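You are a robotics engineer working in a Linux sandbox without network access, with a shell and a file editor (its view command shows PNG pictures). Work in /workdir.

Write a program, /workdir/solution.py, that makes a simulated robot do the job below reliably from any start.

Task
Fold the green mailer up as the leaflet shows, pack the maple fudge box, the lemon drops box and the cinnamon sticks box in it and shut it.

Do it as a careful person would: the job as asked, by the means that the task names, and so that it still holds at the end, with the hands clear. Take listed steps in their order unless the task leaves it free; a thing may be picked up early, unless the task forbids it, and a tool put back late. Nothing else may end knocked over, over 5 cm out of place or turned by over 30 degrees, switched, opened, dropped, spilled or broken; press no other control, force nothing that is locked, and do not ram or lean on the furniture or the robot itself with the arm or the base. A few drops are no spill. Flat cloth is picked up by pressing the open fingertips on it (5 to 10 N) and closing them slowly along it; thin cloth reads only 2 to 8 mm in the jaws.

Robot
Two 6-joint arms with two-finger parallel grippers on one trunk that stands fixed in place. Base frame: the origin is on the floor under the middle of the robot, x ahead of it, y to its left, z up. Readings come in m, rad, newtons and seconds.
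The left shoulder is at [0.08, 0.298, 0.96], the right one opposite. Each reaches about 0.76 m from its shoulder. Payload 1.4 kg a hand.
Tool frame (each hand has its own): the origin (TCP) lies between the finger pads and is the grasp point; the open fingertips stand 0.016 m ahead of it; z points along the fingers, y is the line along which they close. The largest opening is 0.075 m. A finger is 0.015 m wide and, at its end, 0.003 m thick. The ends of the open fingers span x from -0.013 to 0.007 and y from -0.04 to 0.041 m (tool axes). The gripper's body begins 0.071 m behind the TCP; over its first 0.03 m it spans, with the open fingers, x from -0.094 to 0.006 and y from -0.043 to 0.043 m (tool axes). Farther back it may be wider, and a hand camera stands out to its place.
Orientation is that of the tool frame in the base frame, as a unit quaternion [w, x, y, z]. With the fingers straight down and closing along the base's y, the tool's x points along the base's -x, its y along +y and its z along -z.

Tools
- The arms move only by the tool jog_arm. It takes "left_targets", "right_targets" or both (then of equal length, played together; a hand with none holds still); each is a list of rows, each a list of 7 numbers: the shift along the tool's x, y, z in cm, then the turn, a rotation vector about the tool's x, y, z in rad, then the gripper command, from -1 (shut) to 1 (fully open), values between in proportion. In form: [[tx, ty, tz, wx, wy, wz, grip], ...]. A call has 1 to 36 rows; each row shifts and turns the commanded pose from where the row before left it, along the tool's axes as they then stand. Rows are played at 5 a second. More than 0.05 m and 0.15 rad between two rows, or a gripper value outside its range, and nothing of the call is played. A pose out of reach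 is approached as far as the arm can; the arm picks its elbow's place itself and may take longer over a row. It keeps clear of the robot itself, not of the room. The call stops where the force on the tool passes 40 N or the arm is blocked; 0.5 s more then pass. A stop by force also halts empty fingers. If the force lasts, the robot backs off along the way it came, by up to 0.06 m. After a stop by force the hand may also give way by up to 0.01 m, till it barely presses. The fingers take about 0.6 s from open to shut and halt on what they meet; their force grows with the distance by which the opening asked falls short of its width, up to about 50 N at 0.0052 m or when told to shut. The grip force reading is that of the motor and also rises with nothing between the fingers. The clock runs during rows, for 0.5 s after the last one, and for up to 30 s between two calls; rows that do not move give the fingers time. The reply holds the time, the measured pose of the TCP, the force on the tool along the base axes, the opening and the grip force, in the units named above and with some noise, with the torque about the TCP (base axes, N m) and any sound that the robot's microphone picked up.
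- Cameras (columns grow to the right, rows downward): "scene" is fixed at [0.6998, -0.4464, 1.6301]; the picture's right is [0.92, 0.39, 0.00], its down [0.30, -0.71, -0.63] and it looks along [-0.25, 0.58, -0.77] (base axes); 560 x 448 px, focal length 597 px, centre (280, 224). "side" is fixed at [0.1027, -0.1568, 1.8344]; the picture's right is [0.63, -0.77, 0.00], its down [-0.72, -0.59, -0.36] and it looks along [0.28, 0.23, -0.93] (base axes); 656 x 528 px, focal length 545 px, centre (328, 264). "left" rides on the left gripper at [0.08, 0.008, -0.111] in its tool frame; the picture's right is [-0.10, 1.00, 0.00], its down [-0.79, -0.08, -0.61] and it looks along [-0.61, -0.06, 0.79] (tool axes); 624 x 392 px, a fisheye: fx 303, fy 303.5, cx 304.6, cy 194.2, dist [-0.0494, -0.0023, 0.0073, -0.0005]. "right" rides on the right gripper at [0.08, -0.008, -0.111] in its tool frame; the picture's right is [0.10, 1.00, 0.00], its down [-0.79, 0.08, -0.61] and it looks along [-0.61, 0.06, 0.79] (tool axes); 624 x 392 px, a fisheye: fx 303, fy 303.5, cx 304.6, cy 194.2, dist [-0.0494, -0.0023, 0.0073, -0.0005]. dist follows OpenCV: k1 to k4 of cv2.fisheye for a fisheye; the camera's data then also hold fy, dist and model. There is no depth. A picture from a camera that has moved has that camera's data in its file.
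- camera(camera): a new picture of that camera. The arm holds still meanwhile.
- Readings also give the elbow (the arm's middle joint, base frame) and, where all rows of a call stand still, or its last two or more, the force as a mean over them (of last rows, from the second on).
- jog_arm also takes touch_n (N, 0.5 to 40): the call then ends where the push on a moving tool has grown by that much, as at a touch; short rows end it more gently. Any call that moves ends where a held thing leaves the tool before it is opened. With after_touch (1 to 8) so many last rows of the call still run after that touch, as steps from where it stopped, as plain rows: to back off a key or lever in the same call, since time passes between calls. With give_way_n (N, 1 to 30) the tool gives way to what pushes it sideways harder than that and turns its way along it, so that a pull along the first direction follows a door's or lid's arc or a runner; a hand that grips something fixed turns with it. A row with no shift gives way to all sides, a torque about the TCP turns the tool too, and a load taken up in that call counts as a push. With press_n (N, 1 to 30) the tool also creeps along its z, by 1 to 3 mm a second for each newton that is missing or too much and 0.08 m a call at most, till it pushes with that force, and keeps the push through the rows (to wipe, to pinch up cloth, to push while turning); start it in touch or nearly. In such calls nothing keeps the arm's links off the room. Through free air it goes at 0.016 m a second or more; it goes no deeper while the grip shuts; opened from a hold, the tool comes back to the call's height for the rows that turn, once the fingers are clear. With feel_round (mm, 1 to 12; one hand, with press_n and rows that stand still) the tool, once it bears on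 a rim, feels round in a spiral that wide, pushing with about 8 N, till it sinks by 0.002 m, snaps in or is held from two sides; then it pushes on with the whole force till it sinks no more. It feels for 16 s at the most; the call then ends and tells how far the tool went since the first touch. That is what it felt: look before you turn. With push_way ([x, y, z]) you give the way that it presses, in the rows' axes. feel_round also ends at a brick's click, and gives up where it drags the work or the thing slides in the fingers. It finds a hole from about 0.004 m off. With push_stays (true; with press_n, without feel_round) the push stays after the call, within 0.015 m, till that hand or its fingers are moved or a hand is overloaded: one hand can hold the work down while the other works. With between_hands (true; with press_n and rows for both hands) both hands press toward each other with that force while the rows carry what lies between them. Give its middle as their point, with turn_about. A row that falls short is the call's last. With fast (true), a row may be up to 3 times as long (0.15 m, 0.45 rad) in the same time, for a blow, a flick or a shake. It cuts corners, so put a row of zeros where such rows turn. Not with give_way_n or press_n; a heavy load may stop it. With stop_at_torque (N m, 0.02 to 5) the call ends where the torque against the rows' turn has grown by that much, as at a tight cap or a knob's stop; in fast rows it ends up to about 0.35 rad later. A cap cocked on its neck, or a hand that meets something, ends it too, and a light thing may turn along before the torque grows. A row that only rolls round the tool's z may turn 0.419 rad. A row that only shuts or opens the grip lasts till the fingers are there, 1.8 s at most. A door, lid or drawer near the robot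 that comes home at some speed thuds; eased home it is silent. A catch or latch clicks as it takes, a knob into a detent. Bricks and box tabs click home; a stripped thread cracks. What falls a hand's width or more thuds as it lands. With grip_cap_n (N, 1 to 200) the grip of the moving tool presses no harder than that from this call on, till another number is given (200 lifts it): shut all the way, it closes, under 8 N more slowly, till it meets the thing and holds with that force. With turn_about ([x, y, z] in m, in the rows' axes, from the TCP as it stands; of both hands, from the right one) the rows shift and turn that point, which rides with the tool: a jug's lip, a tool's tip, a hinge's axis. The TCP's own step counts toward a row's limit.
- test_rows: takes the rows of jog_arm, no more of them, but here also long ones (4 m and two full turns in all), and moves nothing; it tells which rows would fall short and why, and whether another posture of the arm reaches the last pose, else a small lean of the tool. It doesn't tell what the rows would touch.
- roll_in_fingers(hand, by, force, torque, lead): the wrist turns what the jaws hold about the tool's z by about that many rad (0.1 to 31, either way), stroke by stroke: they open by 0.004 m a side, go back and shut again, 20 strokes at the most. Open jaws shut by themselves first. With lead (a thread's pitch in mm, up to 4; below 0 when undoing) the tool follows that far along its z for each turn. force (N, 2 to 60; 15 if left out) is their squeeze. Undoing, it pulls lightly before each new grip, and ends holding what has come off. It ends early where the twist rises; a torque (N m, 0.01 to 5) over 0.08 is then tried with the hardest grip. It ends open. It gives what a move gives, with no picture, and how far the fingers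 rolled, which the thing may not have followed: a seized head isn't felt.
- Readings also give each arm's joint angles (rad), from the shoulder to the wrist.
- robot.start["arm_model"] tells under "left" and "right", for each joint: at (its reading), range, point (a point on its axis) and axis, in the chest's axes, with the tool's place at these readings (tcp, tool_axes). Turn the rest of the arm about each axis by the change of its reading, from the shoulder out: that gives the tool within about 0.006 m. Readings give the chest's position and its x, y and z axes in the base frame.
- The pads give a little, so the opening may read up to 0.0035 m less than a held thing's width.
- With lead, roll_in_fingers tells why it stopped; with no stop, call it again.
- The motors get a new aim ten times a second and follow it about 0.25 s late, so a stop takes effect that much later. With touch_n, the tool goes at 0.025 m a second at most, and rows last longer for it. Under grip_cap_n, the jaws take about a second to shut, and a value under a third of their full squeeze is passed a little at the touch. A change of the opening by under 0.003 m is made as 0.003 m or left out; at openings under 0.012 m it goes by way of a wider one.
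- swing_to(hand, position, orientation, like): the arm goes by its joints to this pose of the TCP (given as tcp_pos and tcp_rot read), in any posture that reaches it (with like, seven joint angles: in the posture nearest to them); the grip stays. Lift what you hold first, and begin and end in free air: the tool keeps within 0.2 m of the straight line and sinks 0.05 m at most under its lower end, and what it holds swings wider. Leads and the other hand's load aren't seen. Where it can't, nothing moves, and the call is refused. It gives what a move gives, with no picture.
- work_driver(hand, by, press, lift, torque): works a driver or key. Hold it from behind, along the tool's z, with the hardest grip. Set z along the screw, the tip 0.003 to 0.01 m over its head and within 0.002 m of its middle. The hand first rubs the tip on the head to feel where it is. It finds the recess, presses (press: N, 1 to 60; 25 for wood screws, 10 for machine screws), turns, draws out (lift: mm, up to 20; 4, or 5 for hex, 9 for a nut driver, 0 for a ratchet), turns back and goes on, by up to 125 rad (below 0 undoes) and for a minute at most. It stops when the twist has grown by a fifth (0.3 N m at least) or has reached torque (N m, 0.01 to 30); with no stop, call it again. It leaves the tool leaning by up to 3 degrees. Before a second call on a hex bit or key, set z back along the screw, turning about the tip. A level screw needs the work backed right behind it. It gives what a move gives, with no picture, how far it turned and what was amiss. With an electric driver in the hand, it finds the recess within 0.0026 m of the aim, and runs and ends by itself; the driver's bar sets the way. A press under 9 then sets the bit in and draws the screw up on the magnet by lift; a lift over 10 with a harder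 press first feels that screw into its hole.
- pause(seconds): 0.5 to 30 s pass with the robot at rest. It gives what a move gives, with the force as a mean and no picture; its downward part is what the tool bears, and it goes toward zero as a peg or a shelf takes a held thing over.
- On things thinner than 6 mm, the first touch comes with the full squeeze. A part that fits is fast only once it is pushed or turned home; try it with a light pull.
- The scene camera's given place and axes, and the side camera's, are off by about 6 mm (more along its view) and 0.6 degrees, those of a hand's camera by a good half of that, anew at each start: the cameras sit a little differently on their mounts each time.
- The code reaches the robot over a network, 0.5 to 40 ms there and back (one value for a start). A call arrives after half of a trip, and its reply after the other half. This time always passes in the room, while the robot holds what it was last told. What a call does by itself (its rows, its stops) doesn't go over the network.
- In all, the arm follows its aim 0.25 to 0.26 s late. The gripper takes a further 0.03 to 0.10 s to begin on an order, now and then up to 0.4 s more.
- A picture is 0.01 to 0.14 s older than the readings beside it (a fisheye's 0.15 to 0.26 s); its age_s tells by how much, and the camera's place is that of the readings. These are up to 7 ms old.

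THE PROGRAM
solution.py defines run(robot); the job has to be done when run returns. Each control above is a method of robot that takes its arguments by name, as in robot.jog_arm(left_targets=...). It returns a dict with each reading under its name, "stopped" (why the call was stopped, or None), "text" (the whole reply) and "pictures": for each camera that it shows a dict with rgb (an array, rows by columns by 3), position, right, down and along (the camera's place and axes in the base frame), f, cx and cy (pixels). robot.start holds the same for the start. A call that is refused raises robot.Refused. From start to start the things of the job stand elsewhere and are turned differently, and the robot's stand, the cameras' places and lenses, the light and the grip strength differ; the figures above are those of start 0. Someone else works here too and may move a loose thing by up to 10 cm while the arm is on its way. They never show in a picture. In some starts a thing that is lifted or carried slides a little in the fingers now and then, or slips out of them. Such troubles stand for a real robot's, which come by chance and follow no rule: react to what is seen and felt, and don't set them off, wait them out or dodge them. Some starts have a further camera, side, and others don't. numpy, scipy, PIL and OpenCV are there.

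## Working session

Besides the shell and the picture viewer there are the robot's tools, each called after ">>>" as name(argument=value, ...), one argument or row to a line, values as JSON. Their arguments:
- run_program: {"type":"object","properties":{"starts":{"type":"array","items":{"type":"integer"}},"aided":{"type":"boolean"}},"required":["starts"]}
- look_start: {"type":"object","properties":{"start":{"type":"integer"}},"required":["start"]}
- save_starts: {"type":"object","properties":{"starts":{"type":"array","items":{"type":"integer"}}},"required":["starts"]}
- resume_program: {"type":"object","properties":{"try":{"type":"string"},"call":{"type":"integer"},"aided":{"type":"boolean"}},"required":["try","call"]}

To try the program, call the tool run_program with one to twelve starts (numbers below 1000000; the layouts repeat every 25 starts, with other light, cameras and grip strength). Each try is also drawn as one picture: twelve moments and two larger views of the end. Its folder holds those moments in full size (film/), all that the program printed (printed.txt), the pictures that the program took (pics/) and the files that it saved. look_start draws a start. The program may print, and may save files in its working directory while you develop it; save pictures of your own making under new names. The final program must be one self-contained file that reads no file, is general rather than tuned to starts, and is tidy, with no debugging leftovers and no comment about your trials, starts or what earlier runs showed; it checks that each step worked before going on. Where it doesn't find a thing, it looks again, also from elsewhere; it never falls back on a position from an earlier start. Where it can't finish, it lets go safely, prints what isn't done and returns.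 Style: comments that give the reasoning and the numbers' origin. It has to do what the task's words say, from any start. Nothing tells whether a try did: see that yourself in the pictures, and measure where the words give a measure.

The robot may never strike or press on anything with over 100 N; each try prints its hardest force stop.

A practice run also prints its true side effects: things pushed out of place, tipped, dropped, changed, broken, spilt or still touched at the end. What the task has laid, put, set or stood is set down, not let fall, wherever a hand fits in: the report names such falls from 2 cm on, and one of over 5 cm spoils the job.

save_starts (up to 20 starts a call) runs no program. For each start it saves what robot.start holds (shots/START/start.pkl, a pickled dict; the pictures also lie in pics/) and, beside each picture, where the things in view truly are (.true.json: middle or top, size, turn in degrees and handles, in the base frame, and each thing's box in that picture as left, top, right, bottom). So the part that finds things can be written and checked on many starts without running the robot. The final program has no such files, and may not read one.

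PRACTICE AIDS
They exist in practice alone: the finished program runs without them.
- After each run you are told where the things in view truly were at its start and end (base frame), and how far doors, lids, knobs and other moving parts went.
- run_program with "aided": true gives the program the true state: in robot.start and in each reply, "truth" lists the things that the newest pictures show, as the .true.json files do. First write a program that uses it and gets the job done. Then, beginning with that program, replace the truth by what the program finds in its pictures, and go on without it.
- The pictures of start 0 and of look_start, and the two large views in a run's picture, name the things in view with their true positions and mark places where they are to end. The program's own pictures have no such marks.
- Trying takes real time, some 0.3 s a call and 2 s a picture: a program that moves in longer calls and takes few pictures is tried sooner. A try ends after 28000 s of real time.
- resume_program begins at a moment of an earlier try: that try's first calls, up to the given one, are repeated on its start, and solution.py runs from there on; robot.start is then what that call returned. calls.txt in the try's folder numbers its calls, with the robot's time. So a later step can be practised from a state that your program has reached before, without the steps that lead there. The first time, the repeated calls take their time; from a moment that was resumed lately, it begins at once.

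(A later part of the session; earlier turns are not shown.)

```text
truly, at the start (base frame, m): green mailer middle [0.323, 0.206, 0.751], turned -7.0 degrees; maple fudge box middle [0.511, -0.098, 0.774], turned -45.0 degrees; green mailer inside top [0.323, 0.21, 0.753], turned -7.0 degrees; lemon drops box middle [0.573, -0.035, 0.774], turned -45.0 degrees; cinnamon sticks box middle [0.635, 0.027, 0.774], turned -45.0 degrees; green mailer back wall middle [0.334, 0.297, 0.751], turned to -0.0 degrees (shut 90.0, open 0.0); green mailer front wall middle [0.311, 0.115, 0.751], turned to 0.0 degrees (shut 90.0, open 0.0); green mailer left outer wall middle [0.195, 0.223, 0.751], turned to -0.0 degrees (shut 90.0, open 0.0); green mailer right outer wall middle [0.45, 0.189, 0.751], turned to -0.0 degrees (shut 90.0, open 0.0); green mailer left back ear middle [0.22, 0.311, 0.751], turned to 0.0 degrees (shut 90.0, open 0.0); green mailer right back ear middle [0.448, 0.281, 0.751], turned to 0.0 degrees (shut 90.0, open 0.0); green mailer lid middle [0.346, 0.387, 0.751], turned to -0.0 degrees (shut 90.0, open 0.0); green mailer left front ear middle [0.197, 0.131, 0.751], turned to -0.0 degrees (shut 90.0, open 0.0); green mailer right front ear middle [0.425, 0.101, 0.751], turned to -0.0 degrees (shut 90.0, open 0.0); green mailer left wall top middle [0.156, 0.228, 0.751], turned to 0.0 degrees (shut 90.0, open 0.0); green mailer right wall top middle [0.489, 0.184, 0.751], turned to 0.0 degrees (shut 90.0, open 0.0)
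truly, at the end (base frame, m): green mailer left wall top middle [0.32, 0.258, 0.823], turned to 80.8 degrees (shut 90.0, open 0.0); green mailer left outer wall middle [0.32, 0.261, 0.787], turned to 89.7 degrees (shut 90.0, open 0.0); green mailer left inner wall middle [0.32, 0.254, 0.789], turned to 98.6 degrees (shut 90.0, open 0.0); green mailer left lid wing middle [0.322, 0.248, 0.794], turned to 93.0 degrees (shut 90.0, open 0.0); green mailer lid middle [0.32, 0.167, 0.82], turned to 91.5 degrees (shut 90.0, open 0.0); green mailer front wall middle [0.262, 0.168, 0.787], turned to 89.4 degrees (shut 90.0, open 0.0)
truly, parts that move: green mailer back wall turns from 90 (shut) to 0 (open) degrees: -0 at the start, -0.2 to 91.8 on the way, 91.1 at the end; green mailer front wall turns from 90 (shut) to 0 (open) degrees: 0 at the start, 0 to 155 on the way, 89.4 at the end; green mailer left outer wall turns from 90 (shut) to 0 (open) degrees: -0 at the start, -5.7 to 90.4 on the way, 89.7 at the end; green mailer right outer wall turns from 90 (shut) to 0 (open) degrees: -0 at the start, -3.6 to 90.4 on the way, 89.7 at the end; green mailer left back ear turns from 90 (shut) to 0 (open) degrees: 0 at the start, -76.1 to 143.1 on the way, 89.5 at the end; green mailer right back ear turns from 90 (shut) to 0 (open) degrees: 0 at the start, -76.1 to 162.1 on the way, 89.5 at the end; green mailer lid turns from 90 (shut) to 0 (open) degrees: -0 at the start, -67.4 to 91.5 on the way, 91.5 at the end; green mailer left front ear turns from 90 (shut) to 0 (open) degrees: -0 at the start, -53.2 to 147.2 on the way, 89.5 at the end
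While folding the front: the edge has slipped out of the pinch.
The mailer is folded, packed and shut.

start 116: the program ran to its end; ended at 1341 s after 903 calls; force stops 0; side effects: none; picture: runs/081_start116/film.png
truly, at the start (base frame, m): green mailer middle [0.317, 0.299, 0.751], turned -65.0 degrees; maple fudge box middle [0.546, -0.062, 0.774], turned -45.0 degrees; green mailer inside top [0.32, 0.3, 0.753], turned -65.0 degrees; lemon drops box middle [0.608, 0.0, 0.774], turned -45.0 degrees; cinnamon sticks box middle [0.67, 0.062, 0.774], turned -45.0 degrees; green mailer back wall middle [0.4, 0.338, 0.751], turned to -0.0 degrees (shut 90.0, open 0.0); green mailer right outer wall middle [0.371, 0.182, 0.751], turned to -0.0 degrees (shut 90.0, open 0.0); green mailer right back ear middle [0.448, 0.233, 0.751], turned to 0.0 degrees (shut 90.0, open 0.0); green mailer front wall middle [0.234, 0.26, 0.751], turned to 0.0 degrees (shut 90.0, open 0.0); green mailer right wall top middle [0.388, 0.147, 0.751], turned to 0.0 degrees (shut 90.0, open 0.0); green mailer right front ear middle [0.284, 0.156, 0.751], turned to -0.0 degrees (shut 90.0, open 0.0); green mailer left back ear middle [0.35, 0.441, 0.751], turned to 0.0 degrees (shut 90.0, open 0.0); green mailer lid middle [0.482, 0.376, 0.751], turned to -0.0 degrees (shut 90.0, open 0.0); green mailer left outer wall middle [0.262, 0.415, 0.751], turned to -0.0 degrees (shut 90.0, open 0.0); green mailer right lid wing middle [0.528, 0.278, 0.751], turned to 0.0 degrees (shut 90.0, open 0.0); green mailer right inner wall middle [0.404, 0.112, 0.751], turned to 0.0 degrees (shut 90.0, open 0.0)
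truly, at the end (base frame, m): green mailer middle [0.331, 0.205, 0.751], turned -58.0 degrees; maple fudge box middle [0.478, 0.313, 0.758], turned -97.0 degrees; green mailer inside top [0.334, 0.207, 0.753], turned -58.0 degrees; lemon drops box middle [0.608, 0.0, 0.774], turned -45.0 degrees; cinnamon sticks box middle [0.67, 0.062, 0.774], turned -45.0 degrees; green mailer left lid wing middle [0.349, 0.345, 0.867], turned to -0.7 degrees (shut 90.0, open 0.0); green mailer left wall top middle [0.283, 0.281, 0.823], turned to 80.1 degrees (shut 90.0, open 0.0); green mailer tuck flap middle [0.45, 0.28, 0.937], turned to -0.0 degrees (shut 90.0, open 0.0); green mailer left outer wall middle [0.281, 0.284, 0.787], turned to 89.7 degrees (shut 90.0, open 0.0); green mailer left inner wall middle [0.285, 0.278, 0.789], turned to 99.2 degrees (shut 90.0, open 0.0); green mailer lid middle [0.407, 0.253, 0.867], turned to -35.0 degrees (shut 90.0, open 0.0); green mailer back wall middle [0.379, 0.236, 0.787], turned to 89.2 degrees (shut 90.0, open 0.0); green mailer front wall middle [0.283, 0.175, 0.787], turned to 89.8 degrees (shut 90.0, open 0.0)
truly, parts that move: green mailer back wall turns from 90 (shut) to 0 (open) degrees: -0 at the start, -0.1 to 100.8 on the way, 89.2 at the end; green mailer right outer wall turns from 90 (shut) to 0 (open) degrees: -0 at the start, -3.4 to 90.4 on the way, 89.7 at the end; green mailer right back ear turns from 90 (shut) to 0 (open) degrees: 0 at the start, -76.4 to 155.8 on the way, 89.5 at the end; green mailer front wall turns from 90 (shut) to 0 (open) degrees: 0 at the start, 0 to 161.4 on the way, 89.8 at the end; green mailer right wall top turns from 90 (shut) to 0 (open) degrees: 0 at the start, -6.1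 to 98.1 on the way, 79.9 at the end; green mailer right front ear turns from 90 (shut) to 0 (open) degrees: -0 at the start, -73.7 to 149.7 on the way, 89.5 at the end; green mailer left back ear turns from 90 (shut) to 0 (open) degrees: 0 at the start, -76.4 to 145.3 on the way, 89.5 at the end; green mailer lid turns from 90 (shut) to 0 (open) degrees: -0 at the start, -67 to 39 on the way, -35 at the end
While packing the maple fudge box: it is not where it was.
Stopped, since the maple fudge box is not in the mailer. Not done: packing the boxes, shutting the lid.

start 117: the program ran to its end; ended at 3685 s after 854 calls; force stops 0; side effects: none; picture: runs/081_start117/film.png
truly, at the start (base frame, m): green mailer middle [0.339, 0.254, 0.751], turned -68.0 degrees; maple fudge box middle [0.581, -0.098, 0.774], turned -45.0 degrees; green mailer inside top [0.343, 0.256, 0.753], turned -68.0 degrees; lemon drops box middle [0.643, -0.035, 0.774], turned -45.0 degrees; cinnamon sticks box middle [0.706, 0.027, 0.774], turned -45.0 degrees; green mailer front wall middle [0.255, 0.219, 0.751], turned to 0.0 degrees (shut 90.0, open 0.0); green mailer back wall middle [0.425, 0.289, 0.751], turned to -0.0 degrees (shut 90.0, open 0.0); green mailer right outer wall middle [0.389, 0.135, 0.751], turned to -0.0 degrees (shut 90.0, open 0.0); green mailer right front ear middle [0.3, 0.113, 0.751], turned to -0.0 degrees (shut 90.0, open 0.0); green mailer left outer wall middle [0.29, 0.373, 0.751], turned to -0.0 degrees (shut 90.0, open 0.0); green mailer left front ear middle [0.212, 0.326, 0.751], turned to -0.0 degrees (shut 90.0, open 0.0); green mailer right back ear middle [0.467, 0.182, 0.751], turned to 0.0 degrees (shut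 90.0, open 0.0); green mailer left back ear middle [0.379, 0.395, 0.751], turned to 0.0 degrees (shut 90.0, open 0.0); green mailer right wall top middle [0.404, 0.099, 0.751], turned to 0.0 degrees (shut 90.0, open 0.0); green mailer left wall top middle [0.275, 0.409, 0.751], turned to 0.0 degrees (shut 90.0, open 0.0); green mailer right inner wall middle [0.418, 0.064, 0.751], turned to 0.0 degrees (shut 90.0, open 0.0)
truly, at the end (base frame, m): green mailer middle [0.366, 0.197, 0.751], turned -80.0 degrees; maple fudge box middle [0.581, -0.098, 0.774], turned -45.0 degrees; green mailer inside top [0.37, 0.198, 0.753], turned -80.0 degrees; lemon drops box middle [0.643, -0.035, 0.774], turned -45.0 degrees; cinnamon sticks box middle [0.706, 0.027, 0.774], turned -45.0 degrees; green mailer left lid wing middle [0.432, 0.319, 0.869], turned to 1.1 degrees (shut 90.0, open 0.0); green mailer left wall top middle [0.351, 0.286, 0.823], turned to 79.0 degrees (shut 90.0, open 0.0); green mailer left front ear middle [0.32, 0.281, 0.786], turned to 89.5 degrees (shut 90.0, open 0.0); green mailer left outer wall middle [0.35, 0.29, 0.787], turned to 89.7 degrees (shut 90.0, open 0.0); green mailer left inner wall middle [0.351, 0.283, 0.789], turned to 100.3 degrees (shut 90.0, open 0.0); green mailer tuck flap middle [0.498, 0.22, 0.941], turned to -0.1 degrees (shut 90.0, open 0.0); green mailer lid middle [0.451, 0.212, 0.869], turned to -33.1 degrees (shut 90.0, open 0.0); green mailer front wall middle [0.31, 0.188, 0.787], turned to 89.7 degrees (shut 90.0, open 0.0)
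truly, parts that move: green mailer front wall turns from 90 (shut) to 0 (open) degrees: 0 at the start, 0 to 160.6 on the way, 89.7 at the end; green mailer back wall turns from 90 (shut) to 0 (open) degrees: -0 at the start, -0.1 to 92.1 on the way, 90.1 at the end; green mailer right outer wall turns from 90 (shut) to 0 (open) degrees: -0 at the start, -3.1 to 90.4 on the way, 89.7 at the end; green mailer right front ear turns from 90 (shut) to 0 (open) degrees: -0 at the start, -70.6 to 151.7 on the way, 89.5 at the end; green mailer left outer wall turns from 90 (shut) to 0 (open) degrees: -0 at the start, -3 to 90.4 on the way, 89.7 at the end; green mailer left front ear turns from 90 (shut) to 0 (open) degrees: -0 at the start, -70.6 to 150.4 on the way, 89.5 at the end; green mailer right back ear turns from 90 (shut) to 0 (open) degrees: 0 at the start, -76.4 to 157.3 on the way, 89.5 at the end; green mailer left back ear turns from 90 (shut) to 0 (open) degrees: 0 at the start, -76.4 to 147.5 on the way, 89.7 at the end
Stopped, since the maple fudge box is not in the mailer. Not done: packing the boxes, shutting the lid.

start 118: the program ran to its end; ended at 1656 s after 1177 calls; force stops 0; side effects: none; picture: runs/081_start118/film.png
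truly, at the start (base frame, m): green mailer middle [0.288, 0.154, 0.751], turned -52.0 degrees; maple fudge box middle [0.51, -0.168, 0.774], turned -45.0 degrees; green mailer inside top [0.291, 0.156, 0.753], turned -52.0 degrees; lemon drops box middle [0.573, -0.106, 0.774], turned -45.0 degrees; cinnamon sticks box middle [0.635, -0.044, 0.774], turned -45.0 degrees; green mailer front wall middle [0.216, 0.097, 0.751], turned to 0.0 degrees (shut 90.0, open 0.0); green mailer back wall middle [0.36, 0.211, 0.751], turned to -0.0 degrees (shut 90.0, open 0.0); green mailer right outer wall middle [0.368, 0.053, 0.751], turned to -0.0 degrees (shut 90.0, open 0.0); green mailer right front ear middle [0.288, 0.007, 0.751], turned to -0.0 degrees (shut 90.0, open 0.0); green mailer right back ear middle [0.43, 0.12, 0.751], turned to 0.0 degrees (shut 90.0, open 0.0); green mailer right wall top middle [0.392, 0.023, 0.751], turned to 0.0 degrees (shut 90.0, open 0.0); green mailer left outer wall middle [0.208, 0.255, 0.751], turned to -0.0 degrees (shut 90.0, open 0.0); green mailer left front ear middle [0.145, 0.188, 0.751], turned to -0.0 degrees (shut 90.0, open 0.0); green mailer left back ear middle [0.287, 0.301, 0.751], turned to 0.0 degrees (shut 90.0, open 0.0); green mailer right inner wall middle [0.416, -0.007, 0.751], turned to 0.0 degrees (shut 90.0, open 0.0); green mailer lid middle [0.431, 0.268, 0.751], turned to -0.0 degrees (shut 90.0, open 0.0)
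truly, at the end (base frame, m): green mailer middle [0.322, 0.187, 0.751], turned -90.0 degrees; green mailer left wall top middle [0.322, 0.277, 0.823], turned to 80.2 degrees (shut 90.0, open 0.0); green mailer left front ear middle [0.291, 0.277, 0.786], turned to 89.5 degrees (shut 90.0, open 0.0); green mailer left outer wall middle [0.322, 0.28, 0.787], turned to 89.7 degrees (shut 90.0, open 0.0); green mailer left inner wall middle [0.322, 0.273, 0.789], turned to 99.1 degrees (shut 90.0, open 0.0); green mailer left lid wing middle [0.324, 0.265, 0.794], turned to 97.7 degrees (shut 90.0, open 0.0); green mailer lid middle [0.323, 0.187, 0.82], turned to 91.5 degrees (shut 90.0, open 0.0); green mailer front wall middle [0.265, 0.187, 0.787], turned to 89.4 degrees (shut 90.0, open 0.0); green mailer tuck flap middle [0.268, 0.187, 0.786], turned to 88.1 degrees (shut 90.0, open 0.0)
truly, parts that move: green mailer front wall turns from 90 (shut) to 0 (open) degrees: 0 at the start, 0 to 159.9 on the way, 89.4 at the end; green mailer back wall turns from 90 (shut) to 0 (open) degrees: -0 at the start, -0.7 to 105.9 on the way, 91 at the end; green mailer right outer wall turns from 90 (shut) to 0 (open) degrees: -0 at the start, -2.8 to 90.4 on the way, 89.7 at the end; green mailer right front ear turns from 90 (shut) to 0 (open) degrees: -0 at the start, -69.2 to 153.9 on the way, 89.5 at the end; green mailer right back ear turns from 90 (shut) to 0 (open) degrees: 0 at the start, -66.9 to 158.1 on the way, 89.5 at the end; green mailer right wall top turns from 90 (shut) to 0 (open) degrees: 0 at the start, -5.7 to 98.1 on the way, 80 at the end; green mailer left outer wall turns from 90 (shut) to 0 (open) degrees: -0 at the start, -2.6 to 90.4 on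 the way, 89.7 at the end; green mailer left front ear turns from 90 (shut) to 0 (open) degrees: -0 at the start, -69.2 to 146.7 on the way, 89.5 at the end
The mailer is folded, packed and shut.

start 119: the program ran to its end; ended at 1738 s after 1216 calls; force stops 0; side effects: none; picture: runs/081_start119/film.png
truly, at the start (base frame, m): green mailer middle [0.283, 0.173, 0.751], turned -41.0 degrees; maple fudge box middle [0.475, -0.133, 0.774], turned -45.0 degrees; green mailer inside top [0.285, 0.176, 0.753], turned -41.0 degrees; lemon drops box middle [0.537, -0.071, 0.774], turned -45.0 degrees; cinnamon sticks box middle [0.6, -0.008, 0.774], turned -45.0 degrees; green mailer back wall middle [0.344, 0.242, 0.751], turned to -0.0 degrees (shut 90.0, open 0.0); green mailer front wall middle [0.222, 0.104, 0.751], turned to 0.0 degrees (shut 90.0, open 0.0); green mailer right outer wall middle [0.379, 0.088, 0.751], turned to -0.0 degrees (shut 90.0, open 0.0); green mailer left outer wall middle [0.186, 0.258, 0.751], turned to -0.0 degrees (shut 90.0, open 0.0); green mailer right back ear middle [0.429, 0.165, 0.751], turned to 0.0 degrees (shut 90.0, open 0.0); green mailer right front ear middle [0.309, 0.029, 0.751], turned to -0.0 degrees (shut 90.0, open 0.0); green mailer left back ear middle [0.256, 0.317, 0.751], turned to 0.0 degrees (shut 90.0, open 0.0); green mailer left front ear middle [0.136, 0.181, 0.751], turned to -0.0 degrees (shut 90.0, open 0.0); green mailer right wall top middle [0.408, 0.062, 0.751], turned to 0.0 degrees (shut 90.0, open 0.0); green mailer left wall top middle [0.157, 0.284, 0.751], turned to 0.0 degrees (shut 90.0, open 0.0); green mailer lid middle [0.403, 0.31, 0.751], turned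 to -0.0 degrees (shut 90.0, open 0.0)
truly, at the end (base frame, m): green mailer middle [0.307, 0.16, 0.751], turned -91.0 degrees; green mailer left wall top middle [0.308, 0.25, 0.823], turned to 80.5 degrees (shut 90.0, open 0.0); green mailer left outer wall middle [0.308, 0.253, 0.787], turned to 89.7 degrees (shut 90.0, open 0.0); green mailer left inner wall middle [0.308, 0.246, 0.789], turned to 98.9 degrees (shut 90.0, open 0.0); green mailer left lid wing middle [0.31, 0.24, 0.794], turned to 93.3 degrees (shut 90.0, open 0.0); green mailer lid middle [0.307, 0.16, 0.82], turned to 91.5 degrees (shut 90.0, open 0.0); green mailer front wall middle [0.25, 0.161, 0.787], turned to 89.3 degrees (shut 90.0, open 0.0); green mailer tuck flap middle [0.253, 0.161, 0.786], turned to 88.1 degrees (shut 90.0, open 0.0)
truly, parts that move: green mailer back wall turns from 90 (shut) to 0 (open) degrees: -0 at the start, -0.3 to 101.7 on the way, 90.9 at the end; green mailer front wall turns from 90 (shut) to 0 (open) degrees: 0 at the start, 0 to 160 on the way, 89.3 at the end; green mailer right outer wall turns from 90 (shut) to 0 (open) degrees: -0 at the start, -2.8 to 90.4 on the way, 89.7 at the end; green mailer left outer wall turns from 90 (shut) to 0 (open) degrees: -0 at the start, -4.2 to 90.4 on the way, 89.7 at the end; green mailer right back ear turns from 90 (shut) to 0 (open) degrees: 0 at the start, -70.9 to 158.8 on the way, 89.5 at the end; green mailer right front ear turns from 90 (shut) to 0 (open) degrees: -0 at the start, -68.7 to 151.7 on the way, 89.5 at the end; green mailer left back ear turns from 90 (shut) to 0 (open) degrees: 0 at the start, -70.9 to 144.7 on the way, 89.5 at the end; green mailer left front ear turns from 90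 (shut) to 0 (open) degrees: -0 at the start, -68.7 to 145.5 on the way, 89.5 at the end
While packing the cinnamon sticks box: it is not where it was.
The mailer is folded, packed and shut.

start 120: the program ran to its end; ended at 2249 s after 1640 calls; force stops 3, the hardest at 49 N; side effects: none; picture: runs/081_start120/film.png
truly, at the start (base frame, m): green mailer middle [0.322, 0.164, 0.751], turned -16.0 degrees; maple fudge box middle [0.511, -0.168, 0.774], turned -45.0 degrees; green mailer inside top [0.323, 0.168, 0.753], turned -16.0 degrees; lemon drops box middle [0.573, -0.106, 0.774], turned -45.0 degrees; cinnamon sticks box middle [0.635, -0.044, 0.774], turned -45.0 degrees; green mailer front wall middle [0.296, 0.077, 0.751], turned to 0.0 degrees (shut 90.0, open 0.0); green mailer back wall middle [0.348, 0.253, 0.751], turned to -0.0 degrees (shut 90.0, open 0.0); green mailer left outer wall middle [0.198, 0.201, 0.751], turned to -0.0 degrees (shut 90.0, open 0.0); green mailer left front ear middle [0.186, 0.11, 0.751], turned to -0.0 degrees (shut 90.0, open 0.0); green mailer left back ear middle [0.237, 0.284, 0.751], turned to 0.0 degrees (shut 90.0, open 0.0); green mailer left wall top middle [0.161, 0.212, 0.751], turned to 0.0 degrees (shut 90.0, open 0.0); green mailer right outer wall middle [0.446, 0.128, 0.751], turned to -0.0 degrees (shut 90.0, open 0.0); green mailer right front ear middle [0.407, 0.045, 0.751], turned to -0.0 degrees (shut 90.0, open 0.0); green mailer right back ear middle [0.458, 0.219, 0.751], turned to 0.0 degrees (shut 90.0, open 0.0); green mailer left inner wall middle [0.125, 0.223, 0.751], turned to 0.0 degrees (shut 90.0, open 0.0); green mailer lid middle [0.374, 0.339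, 0.751], turned to -0.0 degrees (shut 90.0, open 0.0)
truly, at the end (base frame, m): green mailer middle [0.336, 0.08, 0.751], turned -100.0 degrees; maple fudge box middle [0.339, 0.11, 0.761], turned 80.0 degrees; green mailer left inner wall middle [0.359, 0.214, 0.816], turned to 62.5 degrees (shut 90.0, open 0.0); green mailer left wall top middle [0.363, 0.235, 0.787], turned to 42.5 degrees (shut 90.0, open 0.0); mailer leaflet middle [0.599, 0.46, 0.883], turned -45.0 degrees; green mailer left lid wing middle [0.348, 0.158, 0.82], turned to 97.6 degrees (shut 90.0, open 0.0); green mailer left front ear middle [0.32, 0.175, 0.786], turned to 87.1 degrees (shut 90.0, open 0.0); green mailer left outer wall middle [0.358, 0.203, 0.768], turned to 26.9 degrees (shut 90.0, open 0.0)
truly, parts that move: green mailer front wall turns from 90 (shut) to 0 (open) degrees: 0 at the start, 0 to 160.3 on the way, 88.2 at the end; green mailer back wall turns from 90 (shut) to 0 (open) degrees: -0 at the start, -0.9 to 95.5 on the way, 88.1 at the end; green mailer left outer wall turns from 90 (shut) to 0 (open) degrees: -0 at the start, -1.8 to 90.4 on the way, 26.9 at the end; green mailer left front ear turns from 90 (shut) to 0 (open) degrees: -0 at the start, -70.5 to 148.1 on the way, 87.1 at the end; green mailer left back ear turns from 90 (shut) to 0 (open) degrees: 0 at the start, -56.3 to 145.7 on the way, 83.4 at the end; green mailer left wall top turns from 90 (shut) to 0 (open) degrees: 0 at the start, -5.6 to 85.9 on the way, 42.5 at the end; green mailer right outer wall turns from 90 (shut) to 0 (open) degrees: -0 at the start, -2.2 to 90.4 on the way, 89.7 at the end; green mailer right front ear turns from 90 (shut) to 0 (open) degrees: -0 at the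 start, -70.5 to 158.6 on the way, 89.5 at the end
While folding the outer R: the inner wall has not gone home.
While moving the mailer: the mailer is not where it was.
While moving the mailer: the hand has not got hold of the mailer.
While moving the mailer: the hand has not got hold of the mailer.
Stopped, since the lid does not stay folded. Not done: shutting the lid.

start 121: the program ran to its end; ended at 1974 s after 1436 calls; force stops 3, the hardest at 43 N; side effects: none; picture: runs/081_start121/film.png
truly, at the start (base frame, m): green mailer middle [0.309, 0.282, 0.751], turned -40.0 degrees; maple fudge box middle [0.546, -0.062, 0.774], turned -45.0 degrees; green mailer inside top [0.312, 0.285, 0.753], turned -40.0 degrees; lemon drops box middle [0.608, 0.0, 0.774], turned -45.0 degrees; cinnamon sticks box middle [0.67, 0.062, 0.774], turned -45.0 degrees; green mailer front wall middle [0.25, 0.212, 0.751], turned to 0.0 degrees (shut 90.0, open 0.0); green mailer back wall middle [0.368, 0.353, 0.751], turned to -0.0 degrees (shut 90.0, open 0.0); green mailer right outer wall middle [0.408, 0.2, 0.751], turned to -0.0 degrees (shut 90.0, open 0.0); green mailer right front ear middle [0.34, 0.139, 0.751], turned to -0.0 degrees (shut 90.0, open 0.0); green mailer right back ear middle [0.456, 0.278, 0.751], turned to 0.0 degrees (shut 90.0, open 0.0); green mailer right wall top middle [0.438, 0.175, 0.751], turned to 0.0 degrees (shut 90.0, open 0.0); green mailer left outer wall middle [0.21, 0.365, 0.751], turned to -0.0 degrees (shut 90.0, open 0.0); green mailer left front ear middle [0.163, 0.286, 0.751], turned to -0.0 degrees (shut 90.0, open 0.0); green mailer left back ear middle [0.279, 0.426, 0.751], turned to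 0.0 degrees (shut 90.0, open 0.0); green mailer right inner wall middle [0.467, 0.15, 0.751], turned to 0.0 degrees (shut 90.0, open 0.0); green mailer lid middle [0.426, 0.423, 0.751], turned to -0.0 degrees (shut 90.0, open 0.0)
truly, at the end (base frame, m): green mailer middle [0.348, 0.225, 0.751], turned -83.0 degrees; green mailer inside top [0.352, 0.226, 0.753], turned -83.0 degrees; green mailer left wall top middle [0.336, 0.315, 0.823], turned to 74.4 degrees (shut 90.0, open 0.0); green mailer left front ear middle [0.305, 0.311, 0.786], turned to 89.5 degrees (shut 90.0, open 0.0); green mailer left outer wall middle [0.336, 0.318, 0.787], turned to 89.8 degrees (shut 90.0, open 0.0); green mailer left lid wing middle [0.339, 0.305, 0.794], turned to 93.4 degrees (shut 90.0, open 0.0); green mailer left inner wall middle [0.337, 0.311, 0.789], turned to 104.8 degrees (shut 90.0, open 0.0); green mailer lid middle [0.348, 0.225, 0.82], turned to 91.5 degrees (shut 90.0, open 0.0); green mailer front wall middle [0.291, 0.218, 0.787], turned to 89.4 degrees (shut 90.0, open 0.0); green mailer back wall middle [0.403, 0.232, 0.787], turned to 90.9 degrees (shut 90.0, open 0.0); mailer leaflet middle [0.584, 0.581, 0.883], turned -42.0 degrees
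truly, parts that move: green mailer front wall turns from 90 (shut) to 0 (open) degrees: 0 at the start, 0 to 159.8 on the way, 89.4 at the end; green mailer back wall turns from 90 (shut) to 0 (open) degrees: -0 at the start, -0.2 to 103.3 on the way, 90.9 at the end; green mailer right outer wall turns from 90 (shut) to 0 (open) degrees: -0 at the start, -2.5 to 90.4 on the way, 89.7 at the end; green mailer right front ear turns from 90 (shut) to 0 (open) degrees: -0 at the start, -68.7 to 155.7 on the way, 89.5 at the end; green mailer right back ear turns from 90 (shut) to 0 (open) degrees: 0 at the start, -48.6 to 161.8 on the way, 89.5 at the end; green mailer right wall top turns from 90 (shut) to 0 (open) degrees: 0 at the start, -5.7 to 98.4 on the way, 80 at the end; green mailer left outer wall turns from 90 (shut) to 0 (open) degrees: -0 at the start, -2.2 to 90.4 on the way, 89.8 at the end; green mailer left front ear turns from 90 (shut) to 0 (open) degrees: -0 at the start, -68.7 to 147.3 on the way, 89.5 at the end
While folding the back: the edge has slipped out of the pinch.
While folding the outer L: the inner wall has not gone home.
While packing the maple fudge box: it is not where it was.
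The mailer is folded, packed and shut.

start 122: the program ran to its end; ended at 1630 s after 1176 calls; force stops 0; side effects: none; picture: runs/081_start122/film.png
truly, at the start (base frame, m): green mailer middle [0.337, 0.199, 0.751], turned -20.0 degrees; maple fudge box middle [0.546, -0.133, 0.774], turned -45.0 degrees; green mailer inside top [0.338, 0.203, 0.753], turned -20.0 degrees; lemon drops box middle [0.608, -0.071, 0.774], turned -45.0 degrees; cinnamon sticks box middle [0.67, -0.009, 0.774], turned -45.0 degrees; green mailer back wall middle [0.369, 0.285, 0.751], turned to -0.0 degrees (shut 90.0, open 0.0); green mailer front wall middle [0.305, 0.113, 0.751], turned to 0.0 degrees (shut 90.0, open 0.0); green mailer right outer wall middle [0.458, 0.154, 0.751], turned to -0.0 degrees (shut 90.0, open 0.0); green mailer left outer wall middle [0.216, 0.244, 0.751], turned to -0.0 degrees (shut 90.0, open 0.0); green mailer right back ear middle [0.476, 0.244, 0.751], turned to 0.0 degrees (shut 90.0, open 0.0); green mailer left back ear middle [0.261, 0.324, 0.751], turned to 0.0 degrees (shut 90.0, open 0.0); green mailer right front ear middle [0.413, 0.074, 0.751], turned to -0.0 degrees (shut 90.0, open 0.0); green mailer left front ear middle [0.197, 0.154, 0.751], turned to -0.0 degrees (shut 90.0, open 0.0); green mailer right wall top middle [0.494, 0.14, 0.751], turned to 0.0 degrees (shut 90.0, open 0.0); green mailer left wall top middle [0.18, 0.258, 0.751], turned to 0.0 degrees (shut 90.0, open 0.0); green mailer lid middle [0.401, 0.37, 0.751], turned to -0.0 degrees (shut 90.0, open 0.0)
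truly, at the end (base frame, m): green mailer middle [0.326, 0.154, 0.751], turned -92.0 degrees; green mailer left wall top middle [0.329, 0.244, 0.823], turned to 81.1 degrees (shut 90.0, open 0.0); green mailer left outer wall middle [0.329, 0.248, 0.787], turned to 89.7 degrees (shut 90.0, open 0.0); green mailer left inner wall middle [0.329, 0.241, 0.789], turned to 98.3 degrees (shut 90.0, open 0.0); green mailer left lid wing middle [0.331, 0.235, 0.794], turned to 92.5 degrees (shut 90.0, open 0.0); green mailer lid middle [0.327, 0.154, 0.82], turned to 91.5 degrees (shut 90.0, open 0.0); green mailer front wall middle [0.269, 0.156, 0.787], turned to 89.3 degrees (shut 90.0, open 0.0); green mailer tuck flap middle [0.272, 0.156, 0.786], turned to 88.1 degrees (shut 90.0, open 0.0)
truly, parts that move: green mailer back wall turns from 90 (shut) to 0 (open) degrees: -0 at the start, -0.2 to 109.5 on the way, 91 at the end; green mailer front wall turns from 90 (shut) to 0 (open) degrees: 0 at the start, 0 to 160.8 on the way, 89.3 at the end; green mailer right outer wall turns from 90 (shut) to 0 (open) degrees: -0 at the start, -3.6 to 90.4 on the way, 89.7 at the end; green mailer left outer wall turns from 90 (shut) to 0 (open) degrees: -0 at the start, -1.5 to 90.4 on the way, 89.7 at the end; green mailer right back ear turns from 90 (shut) to 0 (open) degrees: 0 at the start, -71.4 to 159.4 on the way, 89.5 at the end; green mailer left back ear turns from 90 (shut) to 0 (open) degrees: 0 at the start, -71.4 to 143.9 on the way, 89.5 at the end; green mailer right front ear turns from 90 (shut) to 0 (open) degrees: -0 at the start, -71.4 to 152.3 on the way, 89.5 at the end; green mailer left front ear turns from 90 (shut) to 0 (open) degrees: -0 at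 the start, -71.4 to 145.8 on the way, 89.5 at the end
While packing the maple fudge box: it is not where it was.
While packing the lemon drops box: it is not where it was.
The mailer is folded, packed and shut.

start 123: the program ran to its end; ended at 1635 s after 1206 calls; force stops 0; side effects: none; picture: runs/081_start123/film.png
truly, at the start (base frame, m): green mailer middle [0.388, 0.165, 0.751], turned -69.0 degrees; maple fudge box middle [0.546, -0.133, 0.774], turned -45.0 degrees; green mailer inside top [0.392, 0.166, 0.753], turned -69.0 degrees; lemon drops box middle [0.608, -0.071, 0.774], turned -45.0 degrees; cinnamon sticks box middle [0.67, -0.009, 0.774], turned -45.0 degrees; green mailer front wall middle [0.303, 0.132, 0.751], turned to 0.0 degrees (shut 90.0, open 0.0); green mailer left front ear middle [0.263, 0.24, 0.751], turned to -0.0 degrees (shut 90.0, open 0.0); green mailer right front ear middle [0.345, 0.025, 0.751], turned to -0.0 degrees (shut 90.0, open 0.0); green mailer left outer wall middle [0.342, 0.285, 0.751], turned to -0.0 degrees (shut 90.0, open 0.0); green mailer right inner wall middle [0.462, -0.028, 0.751], turned to 0.0 degrees (shut 90.0, open 0.0); green mailer right wall top middle [0.448, 0.008, 0.751], turned to 0.0 degrees (shut 90.0, open 0.0); green mailer right outer wall middle [0.435, 0.044, 0.751], turned to -0.0 degrees (shut 90.0, open 0.0); green mailer left wall top middle [0.328, 0.322, 0.751], turned to 0.0 degrees (shut 90.0, open 0.0); green mailer back wall middle [0.474, 0.198, 0.751], turned to -0.0 degrees (shut 90.0, open 0.0); green mailer left back ear middle [0.432, 0.305, 0.751], turned to 0.0 degrees (shut 90.0, open 0.0); green mailer left inner wall middle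 [0.315, 0.357, 0.751], turned to 0.0 degrees (shut 90.0, open 0.0)
truly, at the end (base frame, m): green mailer left wall top middle [0.308, 0.264, 0.823], turned to 80.5 degrees (shut 90.0, open 0.0); green mailer left outer wall middle [0.308, 0.268, 0.787], turned to 89.7 degrees (shut 90.0, open 0.0); green mailer left inner wall middle [0.309, 0.261, 0.789], turned to 98.8 degrees (shut 90.0, open 0.0); green mailer left lid wing middle [0.311, 0.253, 0.794], turned to 98.3 degrees (shut 90.0, open 0.0); green mailer lid middle [0.315, 0.175, 0.82], turned to 91.5 degrees (shut 90.0, open 0.0); green mailer front wall middle [0.258, 0.171, 0.787], turned to 89.3 degrees (shut 90.0, open 0.0)
truly, parts that move: green mailer front wall turns from 90 (shut) to 0 (open) degrees: 0 at the start, 0 to 160.3 on the way, 89.3 at the end; green mailer left front ear turns from 90 (shut) to 0 (open) degrees: -0 at the start, -70.4 to 148.7 on the way, 89.5 at the end; green mailer right front ear turns from 90 (shut) to 0 (open) degrees: -0 at the start, -70.4 to 153.5 on the way, 89.5 at the end; green mailer left outer wall turns from 90 (shut) to 0 (open) degrees: -0 at the start, -4.9 to 90.4 on the way, 89.7 at the end; green mailer right inner wall turns from 90 (shut) to 0 (open) degrees: 0 at the start, 0 to 111.3 on the way, 99.4 at the end; green mailer right wall top turns from 90 (shut) to 0 (open) degrees: 0 at the start, -6.1 to 98.2 on the way, 79.9 at the end; green mailer right outer wall turns from 90 (shut) to 0 (open) degrees: -0 at the start, -6.2 to 90.4 on the way, 89.7 at the end; green mailer left wall top turns from 90 (shut) to 0 (open) degrees: 0 at the start, -5.8 to 92.3 on the way, 80.5 at the end
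While folding the back: the edge has slipped out of the pinch.
While packing the lemon drops box: it is not where it was.
The mailer is folded, packed and shut.
```

```bash
cd /workdir; ls runs/081_start117 ; ls runs/081_start117/pics | wc -l; ls runs/081_start117/pics | tail -22; tail -25 runs/081_start117/calls.txt | cut -c1-220; cat runs/081_start117/pics/$(ls runs/081_start117/pics | grep json | tail -1)
```

```text
calls.txt
film
film.png
pics
printed.txt
solution.py
226
744_scene.json
744_scene.png
745_side.json
745_side.png
748_right.json
748_right.png
749_scene.json
749_scene.png
750_side.json
750_side.png
753_right.json
753_right.png
754_scene.json
754_scene.png
755_side.json
755_side.png
758_right.json
758_right.png
759_scene.json
759_scene.png
760_side.json
760_side.png
830 3204.1 s pause
831 3225.1 s pause
832 3246.1 s pause
833 3267.1 s pause
834 3288.2 s pause
835 3309.1 s pause
836 3330.1 s pause
837 3351.1 s pause
838 3372.1 s pause
839 3392.9 s pause
840 3413.8 s pause
841 3434.9 s pause
842 3455.8 s pause
843 3476.8 s pause
844 3497.8 s pause
845 3518.8 s pause
846 3539.8 s pause
847 3560.9 s pause
848 3581.9 s pause
849 3602.9 s pause
850 3623.9 s pause
851 3644.9 s pause
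852 3665.8 s pause
853 3680.2 s jog_arm
854 3685.0 s jog_arm
{"position": [0.3068, -0.1097, 1.87], "right": [0.8251, -0.565, 0.0], "down": [-0.5464, -0.7979, -0.2545], "along": [0.1438, 0.21, -0.9671], "f": 572.9, "cx": 328.0, "cy": 264.0, "age_s": 0.043}
```

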